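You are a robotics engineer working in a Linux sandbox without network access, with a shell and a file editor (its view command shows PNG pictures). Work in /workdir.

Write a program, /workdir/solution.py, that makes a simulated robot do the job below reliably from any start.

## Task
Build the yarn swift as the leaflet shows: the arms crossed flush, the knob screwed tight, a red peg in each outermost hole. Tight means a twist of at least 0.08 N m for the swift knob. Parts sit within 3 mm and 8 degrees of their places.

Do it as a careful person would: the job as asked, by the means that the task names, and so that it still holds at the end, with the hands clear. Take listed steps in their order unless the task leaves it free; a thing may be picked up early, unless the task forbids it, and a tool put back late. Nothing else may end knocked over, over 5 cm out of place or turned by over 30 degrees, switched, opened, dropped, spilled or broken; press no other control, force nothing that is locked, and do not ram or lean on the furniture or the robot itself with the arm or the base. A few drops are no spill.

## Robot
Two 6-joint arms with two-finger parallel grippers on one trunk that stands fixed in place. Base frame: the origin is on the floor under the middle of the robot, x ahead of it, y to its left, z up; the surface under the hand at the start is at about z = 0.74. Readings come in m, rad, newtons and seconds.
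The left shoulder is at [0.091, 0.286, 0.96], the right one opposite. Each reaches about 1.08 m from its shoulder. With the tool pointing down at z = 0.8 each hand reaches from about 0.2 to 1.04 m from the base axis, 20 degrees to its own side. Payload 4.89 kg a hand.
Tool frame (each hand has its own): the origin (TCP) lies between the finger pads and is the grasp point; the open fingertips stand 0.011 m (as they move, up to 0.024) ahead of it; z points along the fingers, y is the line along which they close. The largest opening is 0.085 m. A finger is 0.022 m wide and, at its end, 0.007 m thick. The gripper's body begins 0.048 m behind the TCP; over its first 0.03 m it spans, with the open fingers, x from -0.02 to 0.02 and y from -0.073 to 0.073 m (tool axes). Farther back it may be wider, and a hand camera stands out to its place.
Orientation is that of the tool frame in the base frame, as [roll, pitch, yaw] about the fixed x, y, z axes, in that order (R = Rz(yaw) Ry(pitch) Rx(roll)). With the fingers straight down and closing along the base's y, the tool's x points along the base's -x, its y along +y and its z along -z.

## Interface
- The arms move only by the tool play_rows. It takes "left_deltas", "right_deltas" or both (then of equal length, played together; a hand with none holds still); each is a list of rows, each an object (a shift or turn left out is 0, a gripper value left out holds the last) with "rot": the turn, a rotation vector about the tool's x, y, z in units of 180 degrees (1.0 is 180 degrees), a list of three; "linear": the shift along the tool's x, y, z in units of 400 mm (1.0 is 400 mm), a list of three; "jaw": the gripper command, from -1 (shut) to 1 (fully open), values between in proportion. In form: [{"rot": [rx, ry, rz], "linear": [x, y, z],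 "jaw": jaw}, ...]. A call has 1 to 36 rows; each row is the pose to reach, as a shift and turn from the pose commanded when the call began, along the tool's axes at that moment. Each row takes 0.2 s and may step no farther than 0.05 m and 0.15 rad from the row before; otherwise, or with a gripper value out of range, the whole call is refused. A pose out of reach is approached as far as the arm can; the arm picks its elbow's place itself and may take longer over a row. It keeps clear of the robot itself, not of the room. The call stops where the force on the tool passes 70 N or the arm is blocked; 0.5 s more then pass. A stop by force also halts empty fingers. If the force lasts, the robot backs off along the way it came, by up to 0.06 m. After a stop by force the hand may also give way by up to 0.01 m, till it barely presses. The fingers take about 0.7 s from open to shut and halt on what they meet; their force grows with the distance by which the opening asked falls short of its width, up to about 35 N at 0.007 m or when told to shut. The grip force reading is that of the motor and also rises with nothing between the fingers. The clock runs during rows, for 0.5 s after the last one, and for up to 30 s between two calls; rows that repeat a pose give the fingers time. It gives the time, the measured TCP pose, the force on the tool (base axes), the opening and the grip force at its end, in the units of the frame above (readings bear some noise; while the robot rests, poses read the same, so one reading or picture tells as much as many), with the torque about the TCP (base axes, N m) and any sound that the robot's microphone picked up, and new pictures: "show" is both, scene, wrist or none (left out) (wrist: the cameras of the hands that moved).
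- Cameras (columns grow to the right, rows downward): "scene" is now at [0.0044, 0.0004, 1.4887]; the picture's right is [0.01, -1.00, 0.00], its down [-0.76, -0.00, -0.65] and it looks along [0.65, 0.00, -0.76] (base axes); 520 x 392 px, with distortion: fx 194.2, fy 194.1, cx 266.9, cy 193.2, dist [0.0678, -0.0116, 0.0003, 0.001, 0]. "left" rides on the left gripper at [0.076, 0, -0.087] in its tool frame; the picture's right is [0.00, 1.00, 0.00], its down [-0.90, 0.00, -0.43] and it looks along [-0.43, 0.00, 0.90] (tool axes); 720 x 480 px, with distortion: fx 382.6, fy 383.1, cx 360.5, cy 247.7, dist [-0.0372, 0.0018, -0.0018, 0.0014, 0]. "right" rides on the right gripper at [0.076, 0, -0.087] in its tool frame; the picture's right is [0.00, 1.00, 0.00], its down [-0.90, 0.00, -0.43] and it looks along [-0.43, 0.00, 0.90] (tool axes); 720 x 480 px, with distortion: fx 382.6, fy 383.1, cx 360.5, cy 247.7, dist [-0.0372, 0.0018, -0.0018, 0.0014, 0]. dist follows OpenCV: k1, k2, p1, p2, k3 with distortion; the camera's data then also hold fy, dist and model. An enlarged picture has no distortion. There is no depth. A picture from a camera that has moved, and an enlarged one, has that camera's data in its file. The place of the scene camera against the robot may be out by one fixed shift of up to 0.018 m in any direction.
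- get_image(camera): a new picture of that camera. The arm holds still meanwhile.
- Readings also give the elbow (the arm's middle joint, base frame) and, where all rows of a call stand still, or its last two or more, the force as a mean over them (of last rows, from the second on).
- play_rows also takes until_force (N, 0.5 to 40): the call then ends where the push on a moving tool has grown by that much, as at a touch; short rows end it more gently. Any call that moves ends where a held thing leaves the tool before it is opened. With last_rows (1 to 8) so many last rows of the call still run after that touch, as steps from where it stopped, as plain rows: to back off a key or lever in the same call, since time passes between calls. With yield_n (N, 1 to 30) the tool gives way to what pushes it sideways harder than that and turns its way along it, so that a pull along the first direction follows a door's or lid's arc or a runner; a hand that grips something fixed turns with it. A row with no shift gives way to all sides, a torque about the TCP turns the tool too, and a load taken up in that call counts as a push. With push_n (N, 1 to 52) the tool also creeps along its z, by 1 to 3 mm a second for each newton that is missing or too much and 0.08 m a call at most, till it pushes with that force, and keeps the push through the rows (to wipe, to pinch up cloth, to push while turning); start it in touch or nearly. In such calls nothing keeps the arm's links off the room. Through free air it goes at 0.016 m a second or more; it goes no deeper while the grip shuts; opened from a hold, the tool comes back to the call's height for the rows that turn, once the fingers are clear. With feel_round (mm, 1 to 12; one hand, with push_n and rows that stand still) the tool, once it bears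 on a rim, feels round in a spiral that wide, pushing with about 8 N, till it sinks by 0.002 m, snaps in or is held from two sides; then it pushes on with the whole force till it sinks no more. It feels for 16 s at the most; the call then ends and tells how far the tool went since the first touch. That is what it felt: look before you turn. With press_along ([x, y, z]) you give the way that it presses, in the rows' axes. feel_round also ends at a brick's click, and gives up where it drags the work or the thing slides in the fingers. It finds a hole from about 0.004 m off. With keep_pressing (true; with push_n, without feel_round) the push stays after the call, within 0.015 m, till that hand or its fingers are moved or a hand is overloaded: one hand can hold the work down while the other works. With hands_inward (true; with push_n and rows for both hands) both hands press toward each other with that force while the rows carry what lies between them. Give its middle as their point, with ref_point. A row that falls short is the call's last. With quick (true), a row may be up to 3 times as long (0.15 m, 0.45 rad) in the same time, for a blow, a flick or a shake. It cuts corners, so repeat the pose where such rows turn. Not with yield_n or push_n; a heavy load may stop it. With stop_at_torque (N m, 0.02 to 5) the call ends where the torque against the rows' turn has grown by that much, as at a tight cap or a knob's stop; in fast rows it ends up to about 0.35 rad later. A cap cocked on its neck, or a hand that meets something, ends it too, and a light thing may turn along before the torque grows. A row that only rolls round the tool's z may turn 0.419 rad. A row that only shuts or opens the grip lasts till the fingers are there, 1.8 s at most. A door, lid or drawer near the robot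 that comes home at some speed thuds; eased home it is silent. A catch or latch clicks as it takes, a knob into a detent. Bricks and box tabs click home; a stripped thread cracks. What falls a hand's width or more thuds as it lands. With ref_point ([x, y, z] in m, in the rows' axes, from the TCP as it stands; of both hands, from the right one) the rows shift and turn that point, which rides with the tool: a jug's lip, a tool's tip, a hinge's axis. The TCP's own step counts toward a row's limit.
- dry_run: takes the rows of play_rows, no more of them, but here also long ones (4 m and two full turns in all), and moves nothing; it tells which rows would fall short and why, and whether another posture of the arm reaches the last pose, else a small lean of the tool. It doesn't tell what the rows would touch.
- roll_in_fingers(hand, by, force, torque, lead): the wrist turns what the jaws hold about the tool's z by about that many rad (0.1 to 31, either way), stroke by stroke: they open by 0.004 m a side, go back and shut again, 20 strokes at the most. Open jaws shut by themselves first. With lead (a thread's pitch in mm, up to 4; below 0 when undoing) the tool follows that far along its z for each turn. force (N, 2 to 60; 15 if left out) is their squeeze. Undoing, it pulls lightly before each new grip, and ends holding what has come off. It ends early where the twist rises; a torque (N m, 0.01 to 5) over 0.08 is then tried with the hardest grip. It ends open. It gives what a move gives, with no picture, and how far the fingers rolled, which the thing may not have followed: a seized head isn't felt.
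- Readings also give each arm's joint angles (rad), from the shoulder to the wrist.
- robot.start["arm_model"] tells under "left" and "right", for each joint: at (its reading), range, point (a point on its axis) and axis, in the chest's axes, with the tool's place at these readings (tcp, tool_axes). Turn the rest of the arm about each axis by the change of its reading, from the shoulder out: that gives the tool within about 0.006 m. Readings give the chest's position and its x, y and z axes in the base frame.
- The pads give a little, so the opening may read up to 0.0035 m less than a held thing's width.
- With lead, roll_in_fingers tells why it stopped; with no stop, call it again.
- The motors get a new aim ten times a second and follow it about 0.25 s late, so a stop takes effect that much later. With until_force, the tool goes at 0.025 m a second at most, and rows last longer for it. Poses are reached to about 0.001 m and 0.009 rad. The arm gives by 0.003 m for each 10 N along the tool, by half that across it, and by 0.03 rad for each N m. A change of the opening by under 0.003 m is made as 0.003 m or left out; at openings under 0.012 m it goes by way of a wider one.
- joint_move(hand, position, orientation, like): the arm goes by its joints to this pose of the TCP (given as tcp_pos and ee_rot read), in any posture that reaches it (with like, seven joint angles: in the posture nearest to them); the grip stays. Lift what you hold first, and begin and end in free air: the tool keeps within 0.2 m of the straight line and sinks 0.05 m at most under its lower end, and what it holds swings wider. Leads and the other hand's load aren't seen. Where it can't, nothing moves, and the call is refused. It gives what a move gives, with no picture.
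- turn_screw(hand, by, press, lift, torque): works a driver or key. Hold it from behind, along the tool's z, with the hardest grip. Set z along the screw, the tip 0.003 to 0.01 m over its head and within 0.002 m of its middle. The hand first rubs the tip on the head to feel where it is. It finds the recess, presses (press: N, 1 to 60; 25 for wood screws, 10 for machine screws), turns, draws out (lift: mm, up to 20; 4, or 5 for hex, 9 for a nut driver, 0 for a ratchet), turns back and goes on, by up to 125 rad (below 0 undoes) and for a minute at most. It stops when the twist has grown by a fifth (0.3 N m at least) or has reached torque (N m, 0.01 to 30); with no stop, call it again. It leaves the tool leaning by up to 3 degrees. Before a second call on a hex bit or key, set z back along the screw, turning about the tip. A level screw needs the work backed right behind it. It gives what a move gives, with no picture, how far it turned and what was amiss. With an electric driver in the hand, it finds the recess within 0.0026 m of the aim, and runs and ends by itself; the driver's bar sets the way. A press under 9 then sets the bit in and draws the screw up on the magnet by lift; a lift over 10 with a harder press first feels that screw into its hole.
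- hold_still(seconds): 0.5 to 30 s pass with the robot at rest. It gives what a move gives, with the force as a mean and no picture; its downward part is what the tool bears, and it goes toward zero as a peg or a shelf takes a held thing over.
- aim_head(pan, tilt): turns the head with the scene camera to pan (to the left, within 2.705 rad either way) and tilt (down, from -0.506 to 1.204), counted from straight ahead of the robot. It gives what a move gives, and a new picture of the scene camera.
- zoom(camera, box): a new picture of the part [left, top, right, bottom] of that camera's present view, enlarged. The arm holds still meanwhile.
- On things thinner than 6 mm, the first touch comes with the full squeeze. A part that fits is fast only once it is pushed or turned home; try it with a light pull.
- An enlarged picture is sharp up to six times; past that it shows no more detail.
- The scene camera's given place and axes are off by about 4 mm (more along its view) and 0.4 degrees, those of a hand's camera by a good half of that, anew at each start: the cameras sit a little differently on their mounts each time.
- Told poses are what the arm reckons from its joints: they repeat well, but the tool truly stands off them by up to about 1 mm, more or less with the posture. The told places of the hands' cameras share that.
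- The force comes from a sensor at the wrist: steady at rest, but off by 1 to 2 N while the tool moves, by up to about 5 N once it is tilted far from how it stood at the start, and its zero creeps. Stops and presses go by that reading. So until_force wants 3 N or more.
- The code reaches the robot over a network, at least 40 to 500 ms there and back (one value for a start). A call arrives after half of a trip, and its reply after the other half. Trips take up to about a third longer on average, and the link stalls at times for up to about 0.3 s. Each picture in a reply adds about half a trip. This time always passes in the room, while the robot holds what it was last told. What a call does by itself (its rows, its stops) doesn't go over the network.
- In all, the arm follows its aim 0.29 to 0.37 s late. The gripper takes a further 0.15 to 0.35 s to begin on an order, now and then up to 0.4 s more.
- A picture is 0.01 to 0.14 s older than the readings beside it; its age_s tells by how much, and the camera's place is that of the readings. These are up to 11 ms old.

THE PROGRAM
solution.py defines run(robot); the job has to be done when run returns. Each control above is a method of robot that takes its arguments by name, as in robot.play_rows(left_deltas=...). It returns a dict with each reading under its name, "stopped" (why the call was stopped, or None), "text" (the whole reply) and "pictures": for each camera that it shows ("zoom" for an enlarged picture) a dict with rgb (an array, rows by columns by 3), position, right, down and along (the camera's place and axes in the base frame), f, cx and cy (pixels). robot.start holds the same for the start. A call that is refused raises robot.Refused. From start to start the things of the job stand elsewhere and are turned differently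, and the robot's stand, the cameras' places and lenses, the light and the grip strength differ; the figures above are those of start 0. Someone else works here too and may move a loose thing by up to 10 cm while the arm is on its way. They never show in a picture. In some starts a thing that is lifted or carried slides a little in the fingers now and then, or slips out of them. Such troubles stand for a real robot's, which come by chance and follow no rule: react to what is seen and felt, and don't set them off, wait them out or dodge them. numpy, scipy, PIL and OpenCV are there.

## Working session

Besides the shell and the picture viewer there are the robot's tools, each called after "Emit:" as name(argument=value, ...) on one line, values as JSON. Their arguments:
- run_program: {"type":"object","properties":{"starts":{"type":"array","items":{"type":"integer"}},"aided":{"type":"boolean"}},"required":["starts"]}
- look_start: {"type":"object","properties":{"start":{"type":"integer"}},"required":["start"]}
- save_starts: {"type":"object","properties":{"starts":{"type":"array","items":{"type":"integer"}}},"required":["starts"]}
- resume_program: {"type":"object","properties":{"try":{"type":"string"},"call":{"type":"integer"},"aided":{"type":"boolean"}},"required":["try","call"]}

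Start 0 reads:
t: 0.0
left_tcp_pos: [0.5838, 0.4049, 1.0838]
left_ee_rot: [-3.141, 0.0, 3.142]
left_force: [0.0, 0.0, 0.0]
left_wrist_torque: [0.0, 0.0, 0.0]
left_width: 0.0852
left_grip_force: 0.1
left_joint angles: [-0.23, 0.045, 0.0, 1.677, 1.721, 1.571, -0.23]
left_elbow: [0.0801, 0.4181, 1.385]
right_tcp_pos: [0.5507, -0.1061, 1.0681]
right_ee_rot: [-3.14, 0.0, -3.141]
right_force: [0.0, 0.0, 0.0]
right_wrist_torque: [0.0, 0.0, 0.0]
right_width: 0.0852
right_grip_force: 0.1
right_joint angles: [0.337, 0.192, 0.0, 1.552, 1.744, 1.573, 0.339]
right_elbow: [0.1342, -0.3871, 1.3769]
chest position: [-0.0001, -0.0001, 0.96]
chest axes: [[1.0, 0.0, 0.0], [0.0, 1.0, 0.0], [0.0, 0.0, 1.0]]
head pan, tilt: [0.005, 0.859]
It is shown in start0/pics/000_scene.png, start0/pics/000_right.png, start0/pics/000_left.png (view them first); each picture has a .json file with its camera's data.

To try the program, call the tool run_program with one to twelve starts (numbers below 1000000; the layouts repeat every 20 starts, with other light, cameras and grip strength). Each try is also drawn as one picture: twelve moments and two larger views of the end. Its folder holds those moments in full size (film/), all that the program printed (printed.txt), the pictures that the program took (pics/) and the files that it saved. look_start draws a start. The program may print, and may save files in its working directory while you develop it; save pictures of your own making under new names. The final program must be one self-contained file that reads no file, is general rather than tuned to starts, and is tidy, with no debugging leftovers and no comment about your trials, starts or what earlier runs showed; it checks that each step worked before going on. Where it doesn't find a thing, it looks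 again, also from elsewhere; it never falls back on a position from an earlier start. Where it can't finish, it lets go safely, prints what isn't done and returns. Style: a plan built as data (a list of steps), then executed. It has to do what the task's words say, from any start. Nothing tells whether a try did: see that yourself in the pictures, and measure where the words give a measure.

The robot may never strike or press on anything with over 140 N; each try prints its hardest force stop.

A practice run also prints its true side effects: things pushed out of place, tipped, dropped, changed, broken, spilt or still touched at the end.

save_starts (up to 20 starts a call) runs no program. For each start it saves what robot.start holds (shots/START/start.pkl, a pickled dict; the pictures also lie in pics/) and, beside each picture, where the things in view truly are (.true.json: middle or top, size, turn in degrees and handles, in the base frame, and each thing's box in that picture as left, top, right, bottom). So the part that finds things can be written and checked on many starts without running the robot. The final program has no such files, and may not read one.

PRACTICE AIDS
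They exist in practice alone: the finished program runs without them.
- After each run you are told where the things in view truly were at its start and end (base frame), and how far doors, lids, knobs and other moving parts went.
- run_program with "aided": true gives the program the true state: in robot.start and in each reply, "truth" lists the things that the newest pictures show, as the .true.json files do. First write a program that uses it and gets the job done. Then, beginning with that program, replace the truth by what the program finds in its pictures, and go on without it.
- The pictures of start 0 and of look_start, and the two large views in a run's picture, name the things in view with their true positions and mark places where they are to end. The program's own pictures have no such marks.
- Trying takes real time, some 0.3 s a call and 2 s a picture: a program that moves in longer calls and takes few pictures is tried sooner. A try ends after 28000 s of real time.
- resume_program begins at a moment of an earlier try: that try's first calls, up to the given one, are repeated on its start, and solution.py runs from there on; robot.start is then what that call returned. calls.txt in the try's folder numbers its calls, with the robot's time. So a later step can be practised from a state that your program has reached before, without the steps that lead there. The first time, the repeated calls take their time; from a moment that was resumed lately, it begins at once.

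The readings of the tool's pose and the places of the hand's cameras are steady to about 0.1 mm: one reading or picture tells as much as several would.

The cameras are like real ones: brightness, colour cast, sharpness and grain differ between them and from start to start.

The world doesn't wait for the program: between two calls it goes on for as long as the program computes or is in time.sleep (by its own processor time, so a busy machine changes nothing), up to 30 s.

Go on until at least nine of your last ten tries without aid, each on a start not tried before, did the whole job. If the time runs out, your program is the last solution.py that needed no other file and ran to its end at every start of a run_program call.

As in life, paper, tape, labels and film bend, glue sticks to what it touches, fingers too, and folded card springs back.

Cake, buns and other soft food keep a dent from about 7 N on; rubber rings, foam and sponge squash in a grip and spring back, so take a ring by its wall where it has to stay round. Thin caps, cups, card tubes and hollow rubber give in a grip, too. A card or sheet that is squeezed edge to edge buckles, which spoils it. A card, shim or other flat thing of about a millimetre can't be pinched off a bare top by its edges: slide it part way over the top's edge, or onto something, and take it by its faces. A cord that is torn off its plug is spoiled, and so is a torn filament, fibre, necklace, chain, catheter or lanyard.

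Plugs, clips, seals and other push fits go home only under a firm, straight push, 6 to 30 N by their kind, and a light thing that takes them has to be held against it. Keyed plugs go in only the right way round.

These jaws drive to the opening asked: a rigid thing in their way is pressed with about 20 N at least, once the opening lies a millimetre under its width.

```bash
cd /workdir; ls -laR . | head -50; cat start0/pics/*.json; nproc; python3 -V
```

```text
.:
total 16
drwxr-xr-x  4 agent agent 4096 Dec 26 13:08 .
drwxr-xr-x 22 root  root  4096 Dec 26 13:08 ..
drwxr-xr-x  2 agent agent 4096 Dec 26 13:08 pics
drwxr-xr-x  3 agent agent 4096 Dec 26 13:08 start0

./pics:
total 8
drwxr-xr-x 2 agent agent 4096 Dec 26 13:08 .
drwxr-xr-x 4 agent agent 4096 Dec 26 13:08 ..

./start0:
total 12
drwxr-xr-x 3 agent agent 4096 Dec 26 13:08 .
drwxr-xr-x 4 agent agent 4096 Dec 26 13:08 ..
drwxr-xr-x 2 agent agent 4096 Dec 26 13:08 pics

./start0/pics:
total 1044
drwxr-xr-x 2 agent agent   4096 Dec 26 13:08 .
drwxr-xr-x 3 agent agent   4096 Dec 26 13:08 ..
-rw-r--r-- 1 agent agent    273 Jan  1  1970 000_left.json
-rw-r--r-- 1 agent agent 362648 Jan  1  1970 000_left.png
-rw-r--r-- 1 agent agent    275 Jan  1  1970 000_right.json
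-rw-r--r-- 1 agent agent 378616 Jan  1  1970 000_right.png
-rw-r--r-- 1 agent agent    270 Jan  1  1970 000_scene.json
-rw-r--r-- 1 agent agent 301930 Jan  1  1970 000_scene.png
{"position": [0.5075, 0.4048, 1.171], "right": [-0.0002, 1.0, 0.0001], "down": [0.9027, 0.0001, 0.4304], "along": [0.4304, 0.0002, -0.9027], "f": 382.6, "cx": 360.5, "cy": 247.7, "fy": 383.1, "dist": [-0.0372, 0.0018, -0.0018, 0.0014, 0], "model": "radial", "age_s": 0.045}{"position": [0.4752, -0.1057, 1.1553], "right": [0.0007, 1.0, -0.0006], "down": [0.9024, -0.0004, 0.431], "along": [0.431, -0.0008, -0.9024], "f": 382.6, "cx": 360.5, "cy": 247.7, "fy": 383.1, "dist": [-0.0372, 0.0018, -0.0018, 0.0014, 0], "model": "radial", "age_s": 0.038}{"position": [0.0044, 0.0004, 1.4887], "right": [0.0052, -1.0, 0.0], "down": [-0.7565, -0.0039, -0.654], "along": [0.654, 0.0034, -0.7565], "f": 194.2, "cx": 266.9, "cy": 193.2, "fy": 194.1, "dist": [0.0678, -0.0116, 0.0003, 0.001, 0], "model": "radial", "age_s": 0.046}2
Python 3.13.15
```

View /workdir/start0/pics/000_scene.png

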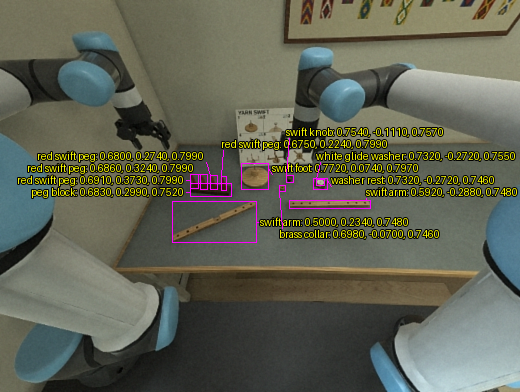

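View /workdir/start0/pics/000_right.png

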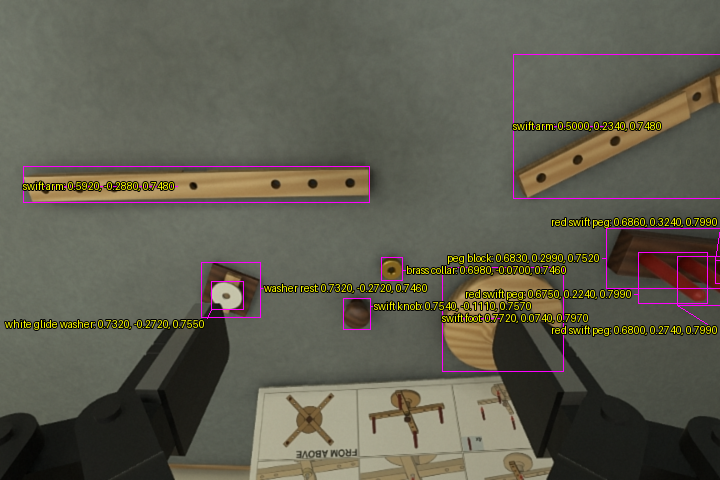

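View /workdir/start0/pics/000_left.png

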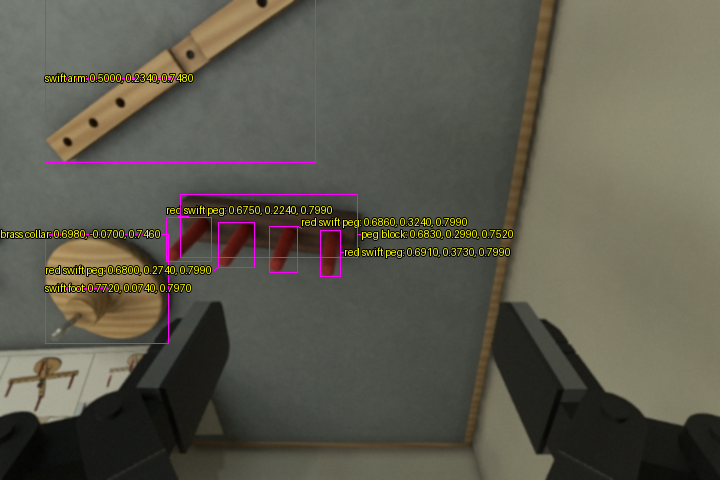

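Emit:
save_starts(starts=[0,1,2,3,4,5,6,7,8,9,10,11,12,13,14,15,16,17,18,19])

```text
shots/0: start.pkl, pics/000_scene.true.json, pics/000_right.true.json, pics/000_left.true.json
shots/1: start.pkl, pics/000_scene.true.json, pics/000_right.true.json, pics/000_left.true.json
shots/2: start.pkl, pics/000_scene.true.json, pics/000_right.true.json, pics/000_left.true.json
shots/3: start.pkl, pics/000_scene.true.json, pics/000_right.true.json, pics/000_left.true.json
shots/4: start.pkl, pics/000_scene.true.json, pics/000_right.true.json, pics/000_left.true.json
shots/5: start.pkl, 
shots/6: start.pkl, 
shots/7: start.pkl, pics/000_scene.true.json, pics/000_right.true.json, pics/000_left.true.json
shots/8: start.pkl, pics/000_scene.true.json, pics/000_right.true.json, pics/000_left.true.json
shots/9: start.pkl, 
shots/10: start.pkl, pics/000_scene.true.json, pics/000_right.true.json, pics/000_left.true.json
shots/11: start.pkl, pics/000_scene.true.json, pics/000_right.true.json, pics/000_left.true.json
shots/12: start.pkl, 
shots/13: start.pkl, 
shots/14: start.pkl, 
shots/15: start.pkl, pics/000_scene.true.json, pics/000_right.true.json, pics/000_left.true.json
shots/16: start.pkl, pics/000_scene.true.json, pics/000_right.true.json, pics/000_left.true.json
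shots/17: start.pkl, 
shots/18: start.pkl, 
shots/19: start.pkl, pics/000_scene.true.json, pics/000_right.true.json, pics/000_left.true.json
```

```bash
cd /workdir; cat > solution.py <<'EOF'
import numpy as np
from PIL import Image
def run(robot):
    print(robot.start.keys())
    print(robot.start['text'])
    print(robot.start['arm_model'])
    print(robot.start.get('truth'))
    r = robot.zoom(camera='scene', box=[225,95,325,175])
    print({k:v for k,v in r['pictures']['zoom'].items() if k!='rgb'}, r['pictures']['zoom']['rgb'].shape)
    print(r['text'])
    r = robot.zoom(camera='scene', box=[160,140,380,260])
    r = robot.zoom(camera='right', box=[240,360,560,480])
    r = robot.zoom(camera='right', box=[190,240,280,330])
    r = robot.zoom(camera='right', box=[330,245,420,335])
    r = robot.zoom(camera='left', box=[30,220,190,350])
EOF
```

```text
(no output)
```

Emit:
run_program(starts=[0], aided=true)

```text
start 0: the program ran to its end; ended at 1 s after 6 calls; force stops 0; side effects: none; picture: runs/002_start0/film.png
truly, at the start (base frame, m): swift foot middle [0.772, 0.074, 0.797], turned 93.0 degrees; white glide washer middle [0.732, -0.272, 0.755], turned -114.0 degrees; swift arm middle [0.5, 0.234, 0.748], turned 119.0 degrees; swift arm middle [0.592, -0.288, 0.748], turned -89.0 degrees; red swift peg middle [0.691, 0.373, 0.799], turned -96.0 degrees; red swift peg middle [0.686, 0.324, 0.799], turned -96.0 degrees; red swift peg middle [0.68, 0.274, 0.799], turned -96.0 degrees; red swift peg middle [0.675, 0.224, 0.799], turned -96.0 degrees; brass collar middle [0.698, -0.07, 0.746], turned 178.0 degrees; swift knob middle [0.754, -0.111, 0.757], turned 125.0 degrees; peg block middle [0.683, 0.299, 0.752],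 turned -96.0 degrees; washer rest middle [0.732, -0.272, 0.746], turned -114.0 degrees
truly, at the end (base frame, m): swift foot middle [0.772, 0.074, 0.797], turned 93.0 degrees; white glide washer middle [0.732, -0.272, 0.755], turned -114.0 degrees; swift arm middle [0.5, 0.234, 0.748], turned 119.0 degrees; swift arm middle [0.592, -0.288, 0.748], turned -89.0 degrees; red swift peg middle [0.691, 0.373, 0.799], turned -96.0 degrees; red swift peg middle [0.686, 0.324, 0.799], turned -96.0 degrees; red swift peg middle [0.68, 0.274, 0.799], turned -96.0 degrees; red swift peg middle [0.675, 0.224, 0.799], turned -96.0 degrees; brass collar middle [0.698, -0.07, 0.746], turned 178.0 degrees; swift knob middle [0.754, -0.111, 0.757], turned 125.0 degrees; peg block middle [0.683, 0.299, 0.752], turned -96.0 degrees; washer rest middle [0.732, -0.272, 0.746], turned -114.0 degrees
98, 0.0], [0.1339, -0.3866, 0.4172], [0.4984, -0.2588, 0.3502], [0.4563, -0.1389, 0.3502], [0.5507, -0.1059, 0.2502]], 'axis': [[0.0, 0.0, 1.0], [-0.3311, 0.9436, 0.0], [0.0, 0.0, 0.0], [-0.3311, 0.9436, 0.0], [0.3311, -0.9436, 0.0], [-0.9436, -0.3311, -0.0003], [0.0007, -0.0012, -1.0]], 'slides': [False, False, False, False, False, False, False], 'tcp': [0.5508, -0.1061, 0.1082], 'tool_axes': [[-1.0, 0.0007, -0.0007], [0.0007, 1.0, -0.0012], [0.0007, -0.0012, -1.0]]}}
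[{'name': 'swift foot', 'centre': [0.772, 0.074, 0.797], 'size': [0.15, 0.15, 0.114], 'yaw': 93.0, 'tilt': 0, 'foot_top_z': [0.74, 0.854]}, {'name': 'white glide washer', 'centre': [0.732, -0.272, 0.755], 'size': [0.038, 0.038, 0.004], 'yaw': -114.0, 'tilt': 0, 'foot_top_z': [0.753, 0.757]}, {'name': 'swift arm', 'centre': [0.5, 0.234, 0.748], 'size': [0.38, 0.028, 0.016], 'yaw': 119.0, 'tilt': 0, 'foot_top_z': [0.74, 0.756]}, {'name': 'swift arm', 'centre': [0.592, -0.288, 0.748], 'size': [0.38, 0.028, 0.016], 'yaw': -89.0, 'tilt': 180, 'foot_top_z': [0.74, 0.756]}, {'name': 'red swift peg', 'centre': [0.691, 0.373, 0.799], 'size': [0.016, 0.016, 0.101], 'yaw': -96.0, 'tilt': 0, 'foot_top_z': [0.749, 0.85]}, {'name': 'red swift peg', 'centre': [0.686, 0.324, 0.799], 'size': [0.016, 0.016, 0.101], 'yaw': -96.0, 'tilt': 0, 'foot_top_z': [0.749, 0.85]}, {'name': 'red swift peg', 'centre': [0.68, 0.274, 0.799], 'size': [0.016, 0.016, 0.101], 'yaw': -96.0, 'tilt': 0, 'foot_top_z': [0.749, 0.85]}, {'name': 'red swift peg', 'centre': [0.675, 0.224, 0.799], 'size': [0.016, 0.016, 0.101], 'yaw': -96.0, 'tilt': 0, 'foot_top_z': [0.749, 0.85]}, {'name': 'brass collar', 'centre': [0.698, -0.07, 0.746], 'size': [0.026, 0.026, 0.012], 'yaw': 178.0, 'tilt': 0, 'foot_top_z': [0.74, 0.752]}, {'name': 'swift knob', 'centre': [0.754, -0.111, 0.757], 'size': [0.034, 0.034, 0.034], 'yaw': 125.0, 'tilt': 0, 'foot_top_z': [0.74, 0.774]}, {'name': 'peg block', 'centre': [0.683, 0.299, 0.752], 'size': [0.2, 0.05, 0.024], 'yaw': -96.0, 'tilt': 0, 'foot_top_z': [0.74, 0.764]}, {'name': 'washer rest', 'centre': [0.732, -0.272, 0.746], 'size': [0.06, 0.06, 0.013], 'yaw': -114.0, 'tilt': 0, 'foot_top_z': [0.74, 0.753]}]
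{'position': array([4.4000e-03, 4.0000e-04, 1.4887e+00]), 'right': array([ 0.0052, -1.    ,  0.    ]), 'down': array([-0.7565, -0.0039, -0.654 ]), 'along': array([ 0.654 ,  0.0034, -0.7565]), 'f': 966.9, 'cx': 220.3, 'cy': 481.6, 'age_s': 0.05} (392, 520, 3)
4.98 times; it has an f, cx and cy of its own
```

```bash
cd /workdir; ls -R runs/002_start0 shots/0 shots/5; cat runs/002_start0/printed.txt | head -c 5000; cat runs/002_start0/calls.txt; cat shots/0/pics/000_scene.true.json | head -c 1500
```

```text
runs/002_start0:
calls.txt
film
film.png
pics
printed.txt
solution.py

runs/002_start0/film:
00_0s.png
01_0s.png
02_0s.png
03_0s.png
04_0s.png
05_0s.png
06_1s.png
07_1s.png
08_1s.png
09_1s.png
10_1s.png
11_1s.png

runs/002_start0/pics:
000_left.json
000_left.png
000_right.json
000_right.png
000_scene.json
000_scene.png
001_zoom.json
001_zoom.png
002_zoom.json
002_zoom.png
003_zoom.json
003_zoom.png
004_zoom.json
004_zoom.png
005_zoom.json
005_zoom.png
006_zoom.json
006_zoom.png

shots/0:
pics
start.pkl

shots/0/pics:
000_left.json
000_left.png
000_left.true.json
000_right.json
000_right.png
000_right.true.json
000_scene.json
000_scene.png
000_scene.true.json

shots/5:
pics
start.pkl

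shots/5/pics:
000_left.json
000_left.png
000_right.json
000_right.png
000_scene.json
000_scene.png
dict_keys(['stopped', 'text', 't', 'left_tcp_pos', 'left_ee_rot', 'left_force', 'left_wrist_torque', 'left_width', 'left_grip_force', 'left_joint angles', 'left_elbow', 'right_tcp_pos', 'right_ee_rot', 'right_force', 'right_wrist_torque', 'right_width', 'right_grip_force', 'right_joint angles', 'right_elbow', 'chest position', 'chest axes', 'head pan, tilt', 'truth', 'pictures', 'arm_model'])
t: 0.0
left_tcp_pos: [0.5838, 0.4049, 1.0838]
left_ee_rot: [-3.141, 0.0, 3.142]
left_force: [0.0, 0.0, 0.0]
left_wrist_torque: [0.0, 0.0, 0.0]
left_width: 0.0852
left_grip_force: 0.1
left_joint angles: [-0.23, 0.045, 0.0, 1.677, 1.721, 1.571, -0.23]
left_elbow: [0.0801, 0.4181, 1.385]
right_tcp_pos: [0.5507, -0.1061, 1.0681]
right_ee_rot: [-3.14, 0.0, -3.141]
right_force: [0.0, 0.0, 0.0]
right_wrist_torque: [0.0, 0.0, 0.0]
right_width: 0.0852
right_grip_force: 0.1
right_joint angles: [0.337, 0.192, 0.0, 1.552, 1.744, 1.573, 0.339]
right_elbow: [0.1342, -0.3871, 1.3769]
chest position: [-0.0001, -0.0001, 0.96]
chest axes: [[1.0, 0.0, 0.0], [0.0, 1.0, 0.0], [0.0, 0.0, 1.0]]
head pan, tilt: [0.005, 0.859]
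{'left': {'at': [-0.23021, 0.04468, 0.0, 1.67674, 1.72159, 1.57045, -0.23003], 'range': [[-2.96706, 2.96706], [-1.65806, 1.95477], [0.0, 0.0], [0.03491, 2.86234], [-1.15192, 4.76475], [-2.96706, 2.96706], [-3.05433, 3.05433]], 'point': [[0.06, 0.42, 0.0], [0.0915, 0.2856, 0.0], [0.0915, 0.2856, 0.0], [0.0801, 0.4175, 0.4246], [0.4574, 0.5059, 0.3658], [0.4864, 0.3823, 0.3658], [0.5838, 0.405, 0.2658]], 'axis': [[0.0, 0.0, -1.0], [-0.2281, 0.9736, 0.0], [0.0, 0.0, 0.0], [-0.2281, 0.9736, 0.0], [0.2281, -0.9736, 0.0], [0.9736, 0.2281, 0.0001], [-0.0002, 0.0004, 1.0]], 'slides': [False, False, False, False, False, False, False], 'tcp': [0.5838, 0.405, 0.1237], 'tool_axes': [[-1.0, -0.0001, -0.0002], [-0.0001, 1.0, -0.0004], [0.0002, -0.0004, -1.0]]}, 'right': {'at': [0.33737, 0.19129, 0.0, 1.55142, 1.74306, 1.57219, 0.33807], 'range': [[-2.96706, 2.96706], [-1.65806, 1.95477], [0.0, 0.0], [0.03491, 2.86234], [-1.15192, 4.76475], [-2.96706, 2.96706], [-3.05433, 3.05433]], 'point': [[0.06, -0.42, 0.0], [0.0143, -0.2898, 0.0], [0.0143, -0.2898, 0.0], [0.1339, -0.3866, 0.4172], [0.4984, -0.2588, 0.3502], [0.4563, -0.1389, 0.3502], [0.5507, -0.1059, 0.2502]], 'axis': [[0.0, 0.0, 1.0], [-0.3311, 0.9436, 0.0], [0.0, 0.0, 0.0], [-0.3311, 0.9436, 0.0], [0.3311, -0.9436, 0.0], [-0.9436, -0.3311, -0.0003], [0.0007, -0.0012, -1.0]], 'slides': [False, False, False, False, False, False, False], 'tcp': [0.5508, -0.1061, 0.1082], 'tool_axes': [[-1.0, 0.0007, -0.0007], [0.0007, 1.0, -0.0012], [0.0007, -0.0012, -1.0]]}}
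[{'name': 'swift foot', 'centre': [0.772, 0.074, 0.797], 'size': [0.15, 0.15, 0.114], 'yaw': 93.0, 'tilt': 0, 'foot_top_z': [0.74, 0.854]}, {'name': 'white glide washer', 'centre': [0.732, -0.272, 0.755], 'size': [0.038, 0.038, 0.004], 'yaw': -114.0, 'tilt': 0, 'foot_top_z': [0.753, 0.757]}, {'name': 'swift arm', 'centre': [0.5, 0.234, 0.748], 'size': [0.38, 0.028, 0.016], 'yaw': 119.0, 'tilt': 0, 'foot_top_z': [0.74, 0.756]}, {'name': 'swift arm', 'centre': [0.592, -0.288, 0.748], 'size': [0.38, 0.028, 0.016], 'yaw': -89.0, 'tilt': 180, 'foot_top_z': [0.74, 0.756]}, {'name': 'red swift peg', 'centre': [0.691, 0.373, 0.799], 'size': [0.016, 0.016, 0.101], 'yaw': -96.0, 'tilt': 0, 'foot_top_z': [0.749, 0.85]}, {'name': 'red swift peg', 'centre': [0.686, 0.324, 0.799], 'size': [0.016, 0.016, 0.101], 'yaw': -96.0, 'tilt': 0, 'foot_top_z': [0.749, 0.85]}, {'name': 'red swift peg', 'centre': [0.68, 0.274, 0.799], 'size': [0.016, 0.016, 0.101], 'yaw': -96.0, 'tilt': 0, 'foot_top_z': [0.749, 0.85]}, {'name': 'red swift peg', 'centre': [0.675, 0.224, 0.799], 'size': [0.016, 0.016, 0.101], 'yaw': -96.0, 'tilt': 0, 'foot_top_z': [0.749, 0.85]}, {'name': 'brass collar', 'centre': [0.698, -0.07, 0.746], 'size': [0.026, 0.026, 0.012], 'yaw': 178.0, 'tilt': 0, 'foot_top_z': [0.74, 0.752]}, {'name': 'swift knob', 'centre': [0.754, -0.111, 0.757], 'size': [0.034, 0.034, 0.034], 'yaw': 125.0, 'tilt': 0, 'foot_top_z': [0.74, 0.774]}, {'name': 'peg block', 'centre': [0.683, 0.299, 0.752], 'size': [0.2, 0.05, 0.024], 'yaw': -96.0, 'tilt': 0, 'foot_top_z': [0.74, 0.764]}, {'name': 'washer rest', 'centre': [0.732, -0.272, 0.746], 'size': [0.06, 0.06, 0.013], 'yaw': -114.0, 'tilt': 0, 'foot_top_z': [0.74, 0.753]}]
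{'position': array([4.4000e-03, 4.0000e-04, 1.4887e+00]), 'right': array([ 0.0052, -1.    ,  0.    ]), 'down': array([-0.7565, -0.0039, -0.654 ]), 'along': array([ 0.654 ,  0.0034, -0.7565]), 'f': 966.9, 'cx': 220.3, 'cy': 481.6, 'age_s': 0.05} (392, 520, 3)
4.98 times; it has an f, cx and cy of its own
1 0.1 s zoom
2 0.2 s zoom
3 0.3 s zoom
4 0.4 s zoom
5 0.6 s zoom
6 0.7 s zoom
{"time_s": 0.0, "things": [{"name": "swift foot", "centre": [0.772, 0.074, 0.797], "size": [0.15, 0.15, 0.114], "yaw": 93.0, "tilt": 0, "foot_top_z": [0.74, 0.854], "box": [241, 163, 268, 189]}, {"name": "white glide washer", "centre": [0.732, -0.272, 0.755], "size": [0.038, 0.038, 0.004], "yaw": -114.0, "tilt": 0, "foot_top_z": [0.753, 0.757], "box": [316, 179, 324, 185]}, {"name": "swift arm", "centre": [0.5, 0.234, 0.748], "size": [0.38, 0.028, 0.016], "yaw": 119.0, "tilt": 0, "foot_top_z": [0.74, 0.756], "box": [172, 201, 256, 242]}, {"name": "swift arm", "centre": [0.592, -0.288, 0.748], "size": [0.38, 0.028, 0.016], "yaw": -89.0, "tilt": 180, "foot_top_z": [0.74, 0.756], "box": [289, 200, 370, 208]}, {"name": "red swift peg", "centre": [0.691, 0.373, 0.799], "size": [0.016, 0.016, 0.101], "yaw": -96.0, "tilt": 0, "foot_top_z": [0.749, 0.85], "box": [190, 174, 198, 188]}, {"name": "red swift peg", "centre": [0.686, 0.324, 0.799], "size": [0.016, 0.016, 0.101], "yaw": -96.0, "tilt": 0, "foot_top_z": [0.749, 0.85], "box": [200, 174, 207, 189]}, {"name": "red swift peg", "centre": [0.68, 0.274, 0.799], "size": [0.016, 0.016, 0.101], "yaw": -96.0, "tilt": 0, "foot_top_z": [0.749, 0.85], "box": [210, 175, 217, 189]}, {"name": "red swift peg", "centre": [0.675, 0.224, 0.799], "size": [0.016, 0.016, 0.101], "yaw": -96.0, "tilt": 0, "foot_top_z": [0.749, 0.85], "box": [221, 176, 226, 190]}, {"name":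 "brass collar", "centre": [0.698, -0.07, 0.746], "size": [0.026, 0.026, 0.012], 
```

View /workdir/runs/002_start0/pics/001_zoom.png

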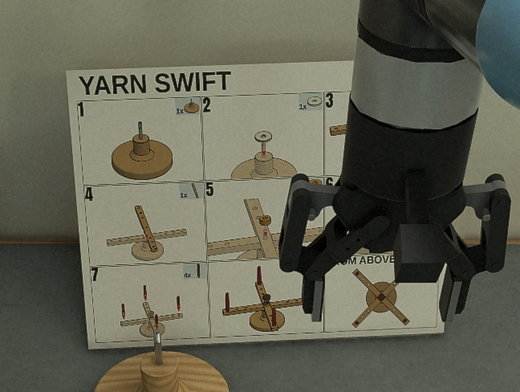

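View /workdir/runs/002_start0/pics/002_zoom.png

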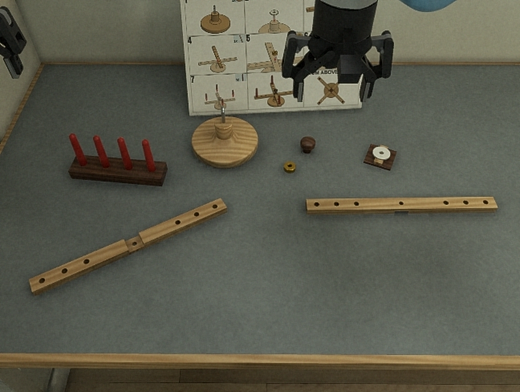

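View /workdir/runs/002_start0/film.png

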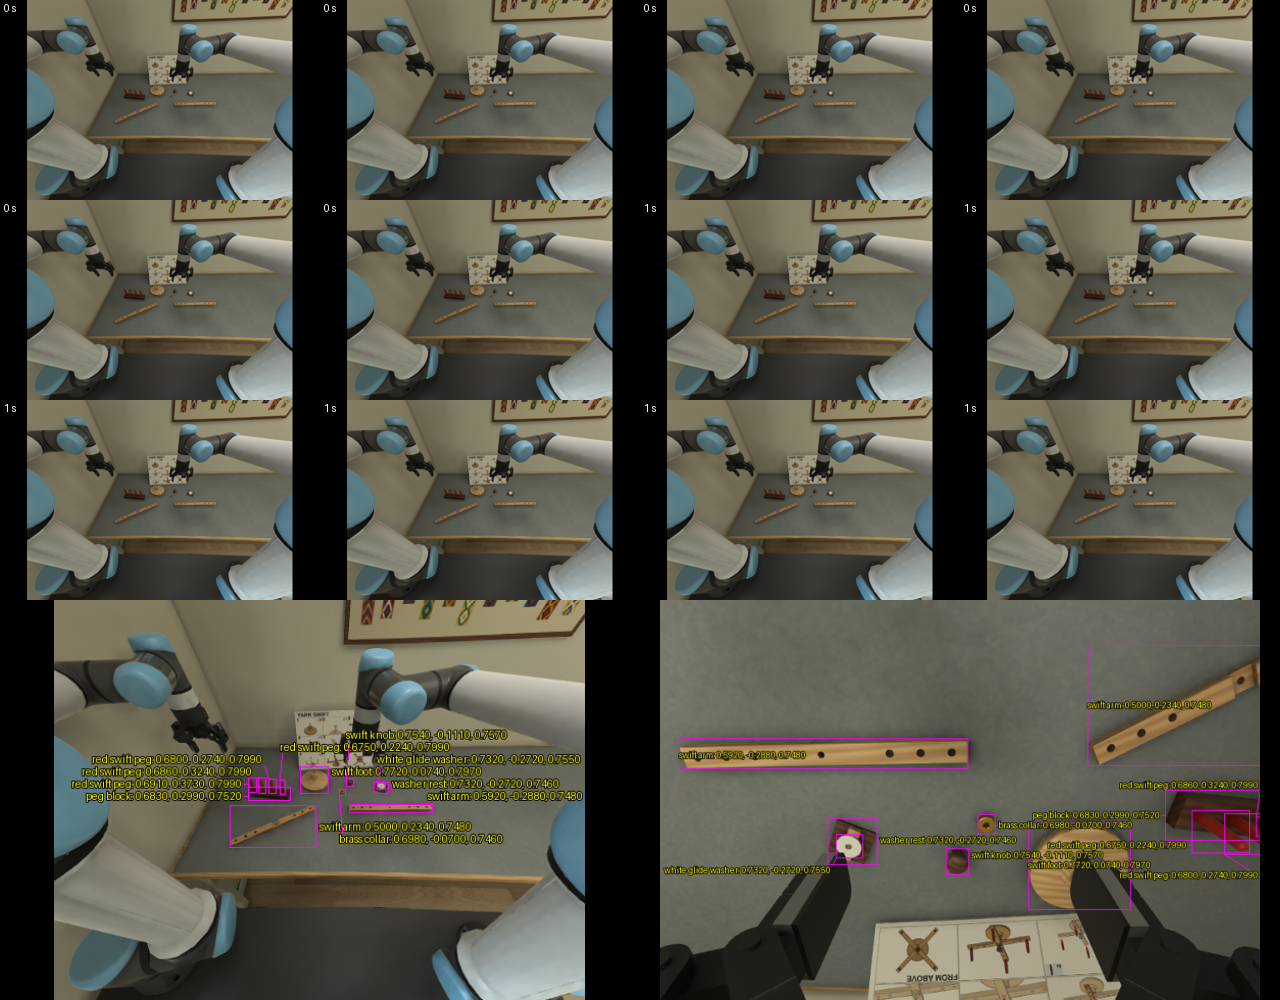

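```bash
cd /workdir; python3 -c "
from PIL import Image
ims=[Image.open(f'runs/002_start0/pics/00{i}_zoom.png') for i in (3,4,5,6)]
W=Image.new('RGB',(1440,960))
for i,im in enumerate(ims): W.paste(im,((i%2)*720,(i//2)*480))
W.save('pics/a.png')
W=Image.new('RGB',(5*400,4*260))
for i in range(20):
    im=Image.open(f'shots/{i}/pics/000_scene.png').crop((130,90,410,272)).resize((400,260),Image.LANCZOS)
    W.paste(im,((i%5)*400,(i//5)*260))
W.save('pics/b.png')
"
```

```text
(no output)
```

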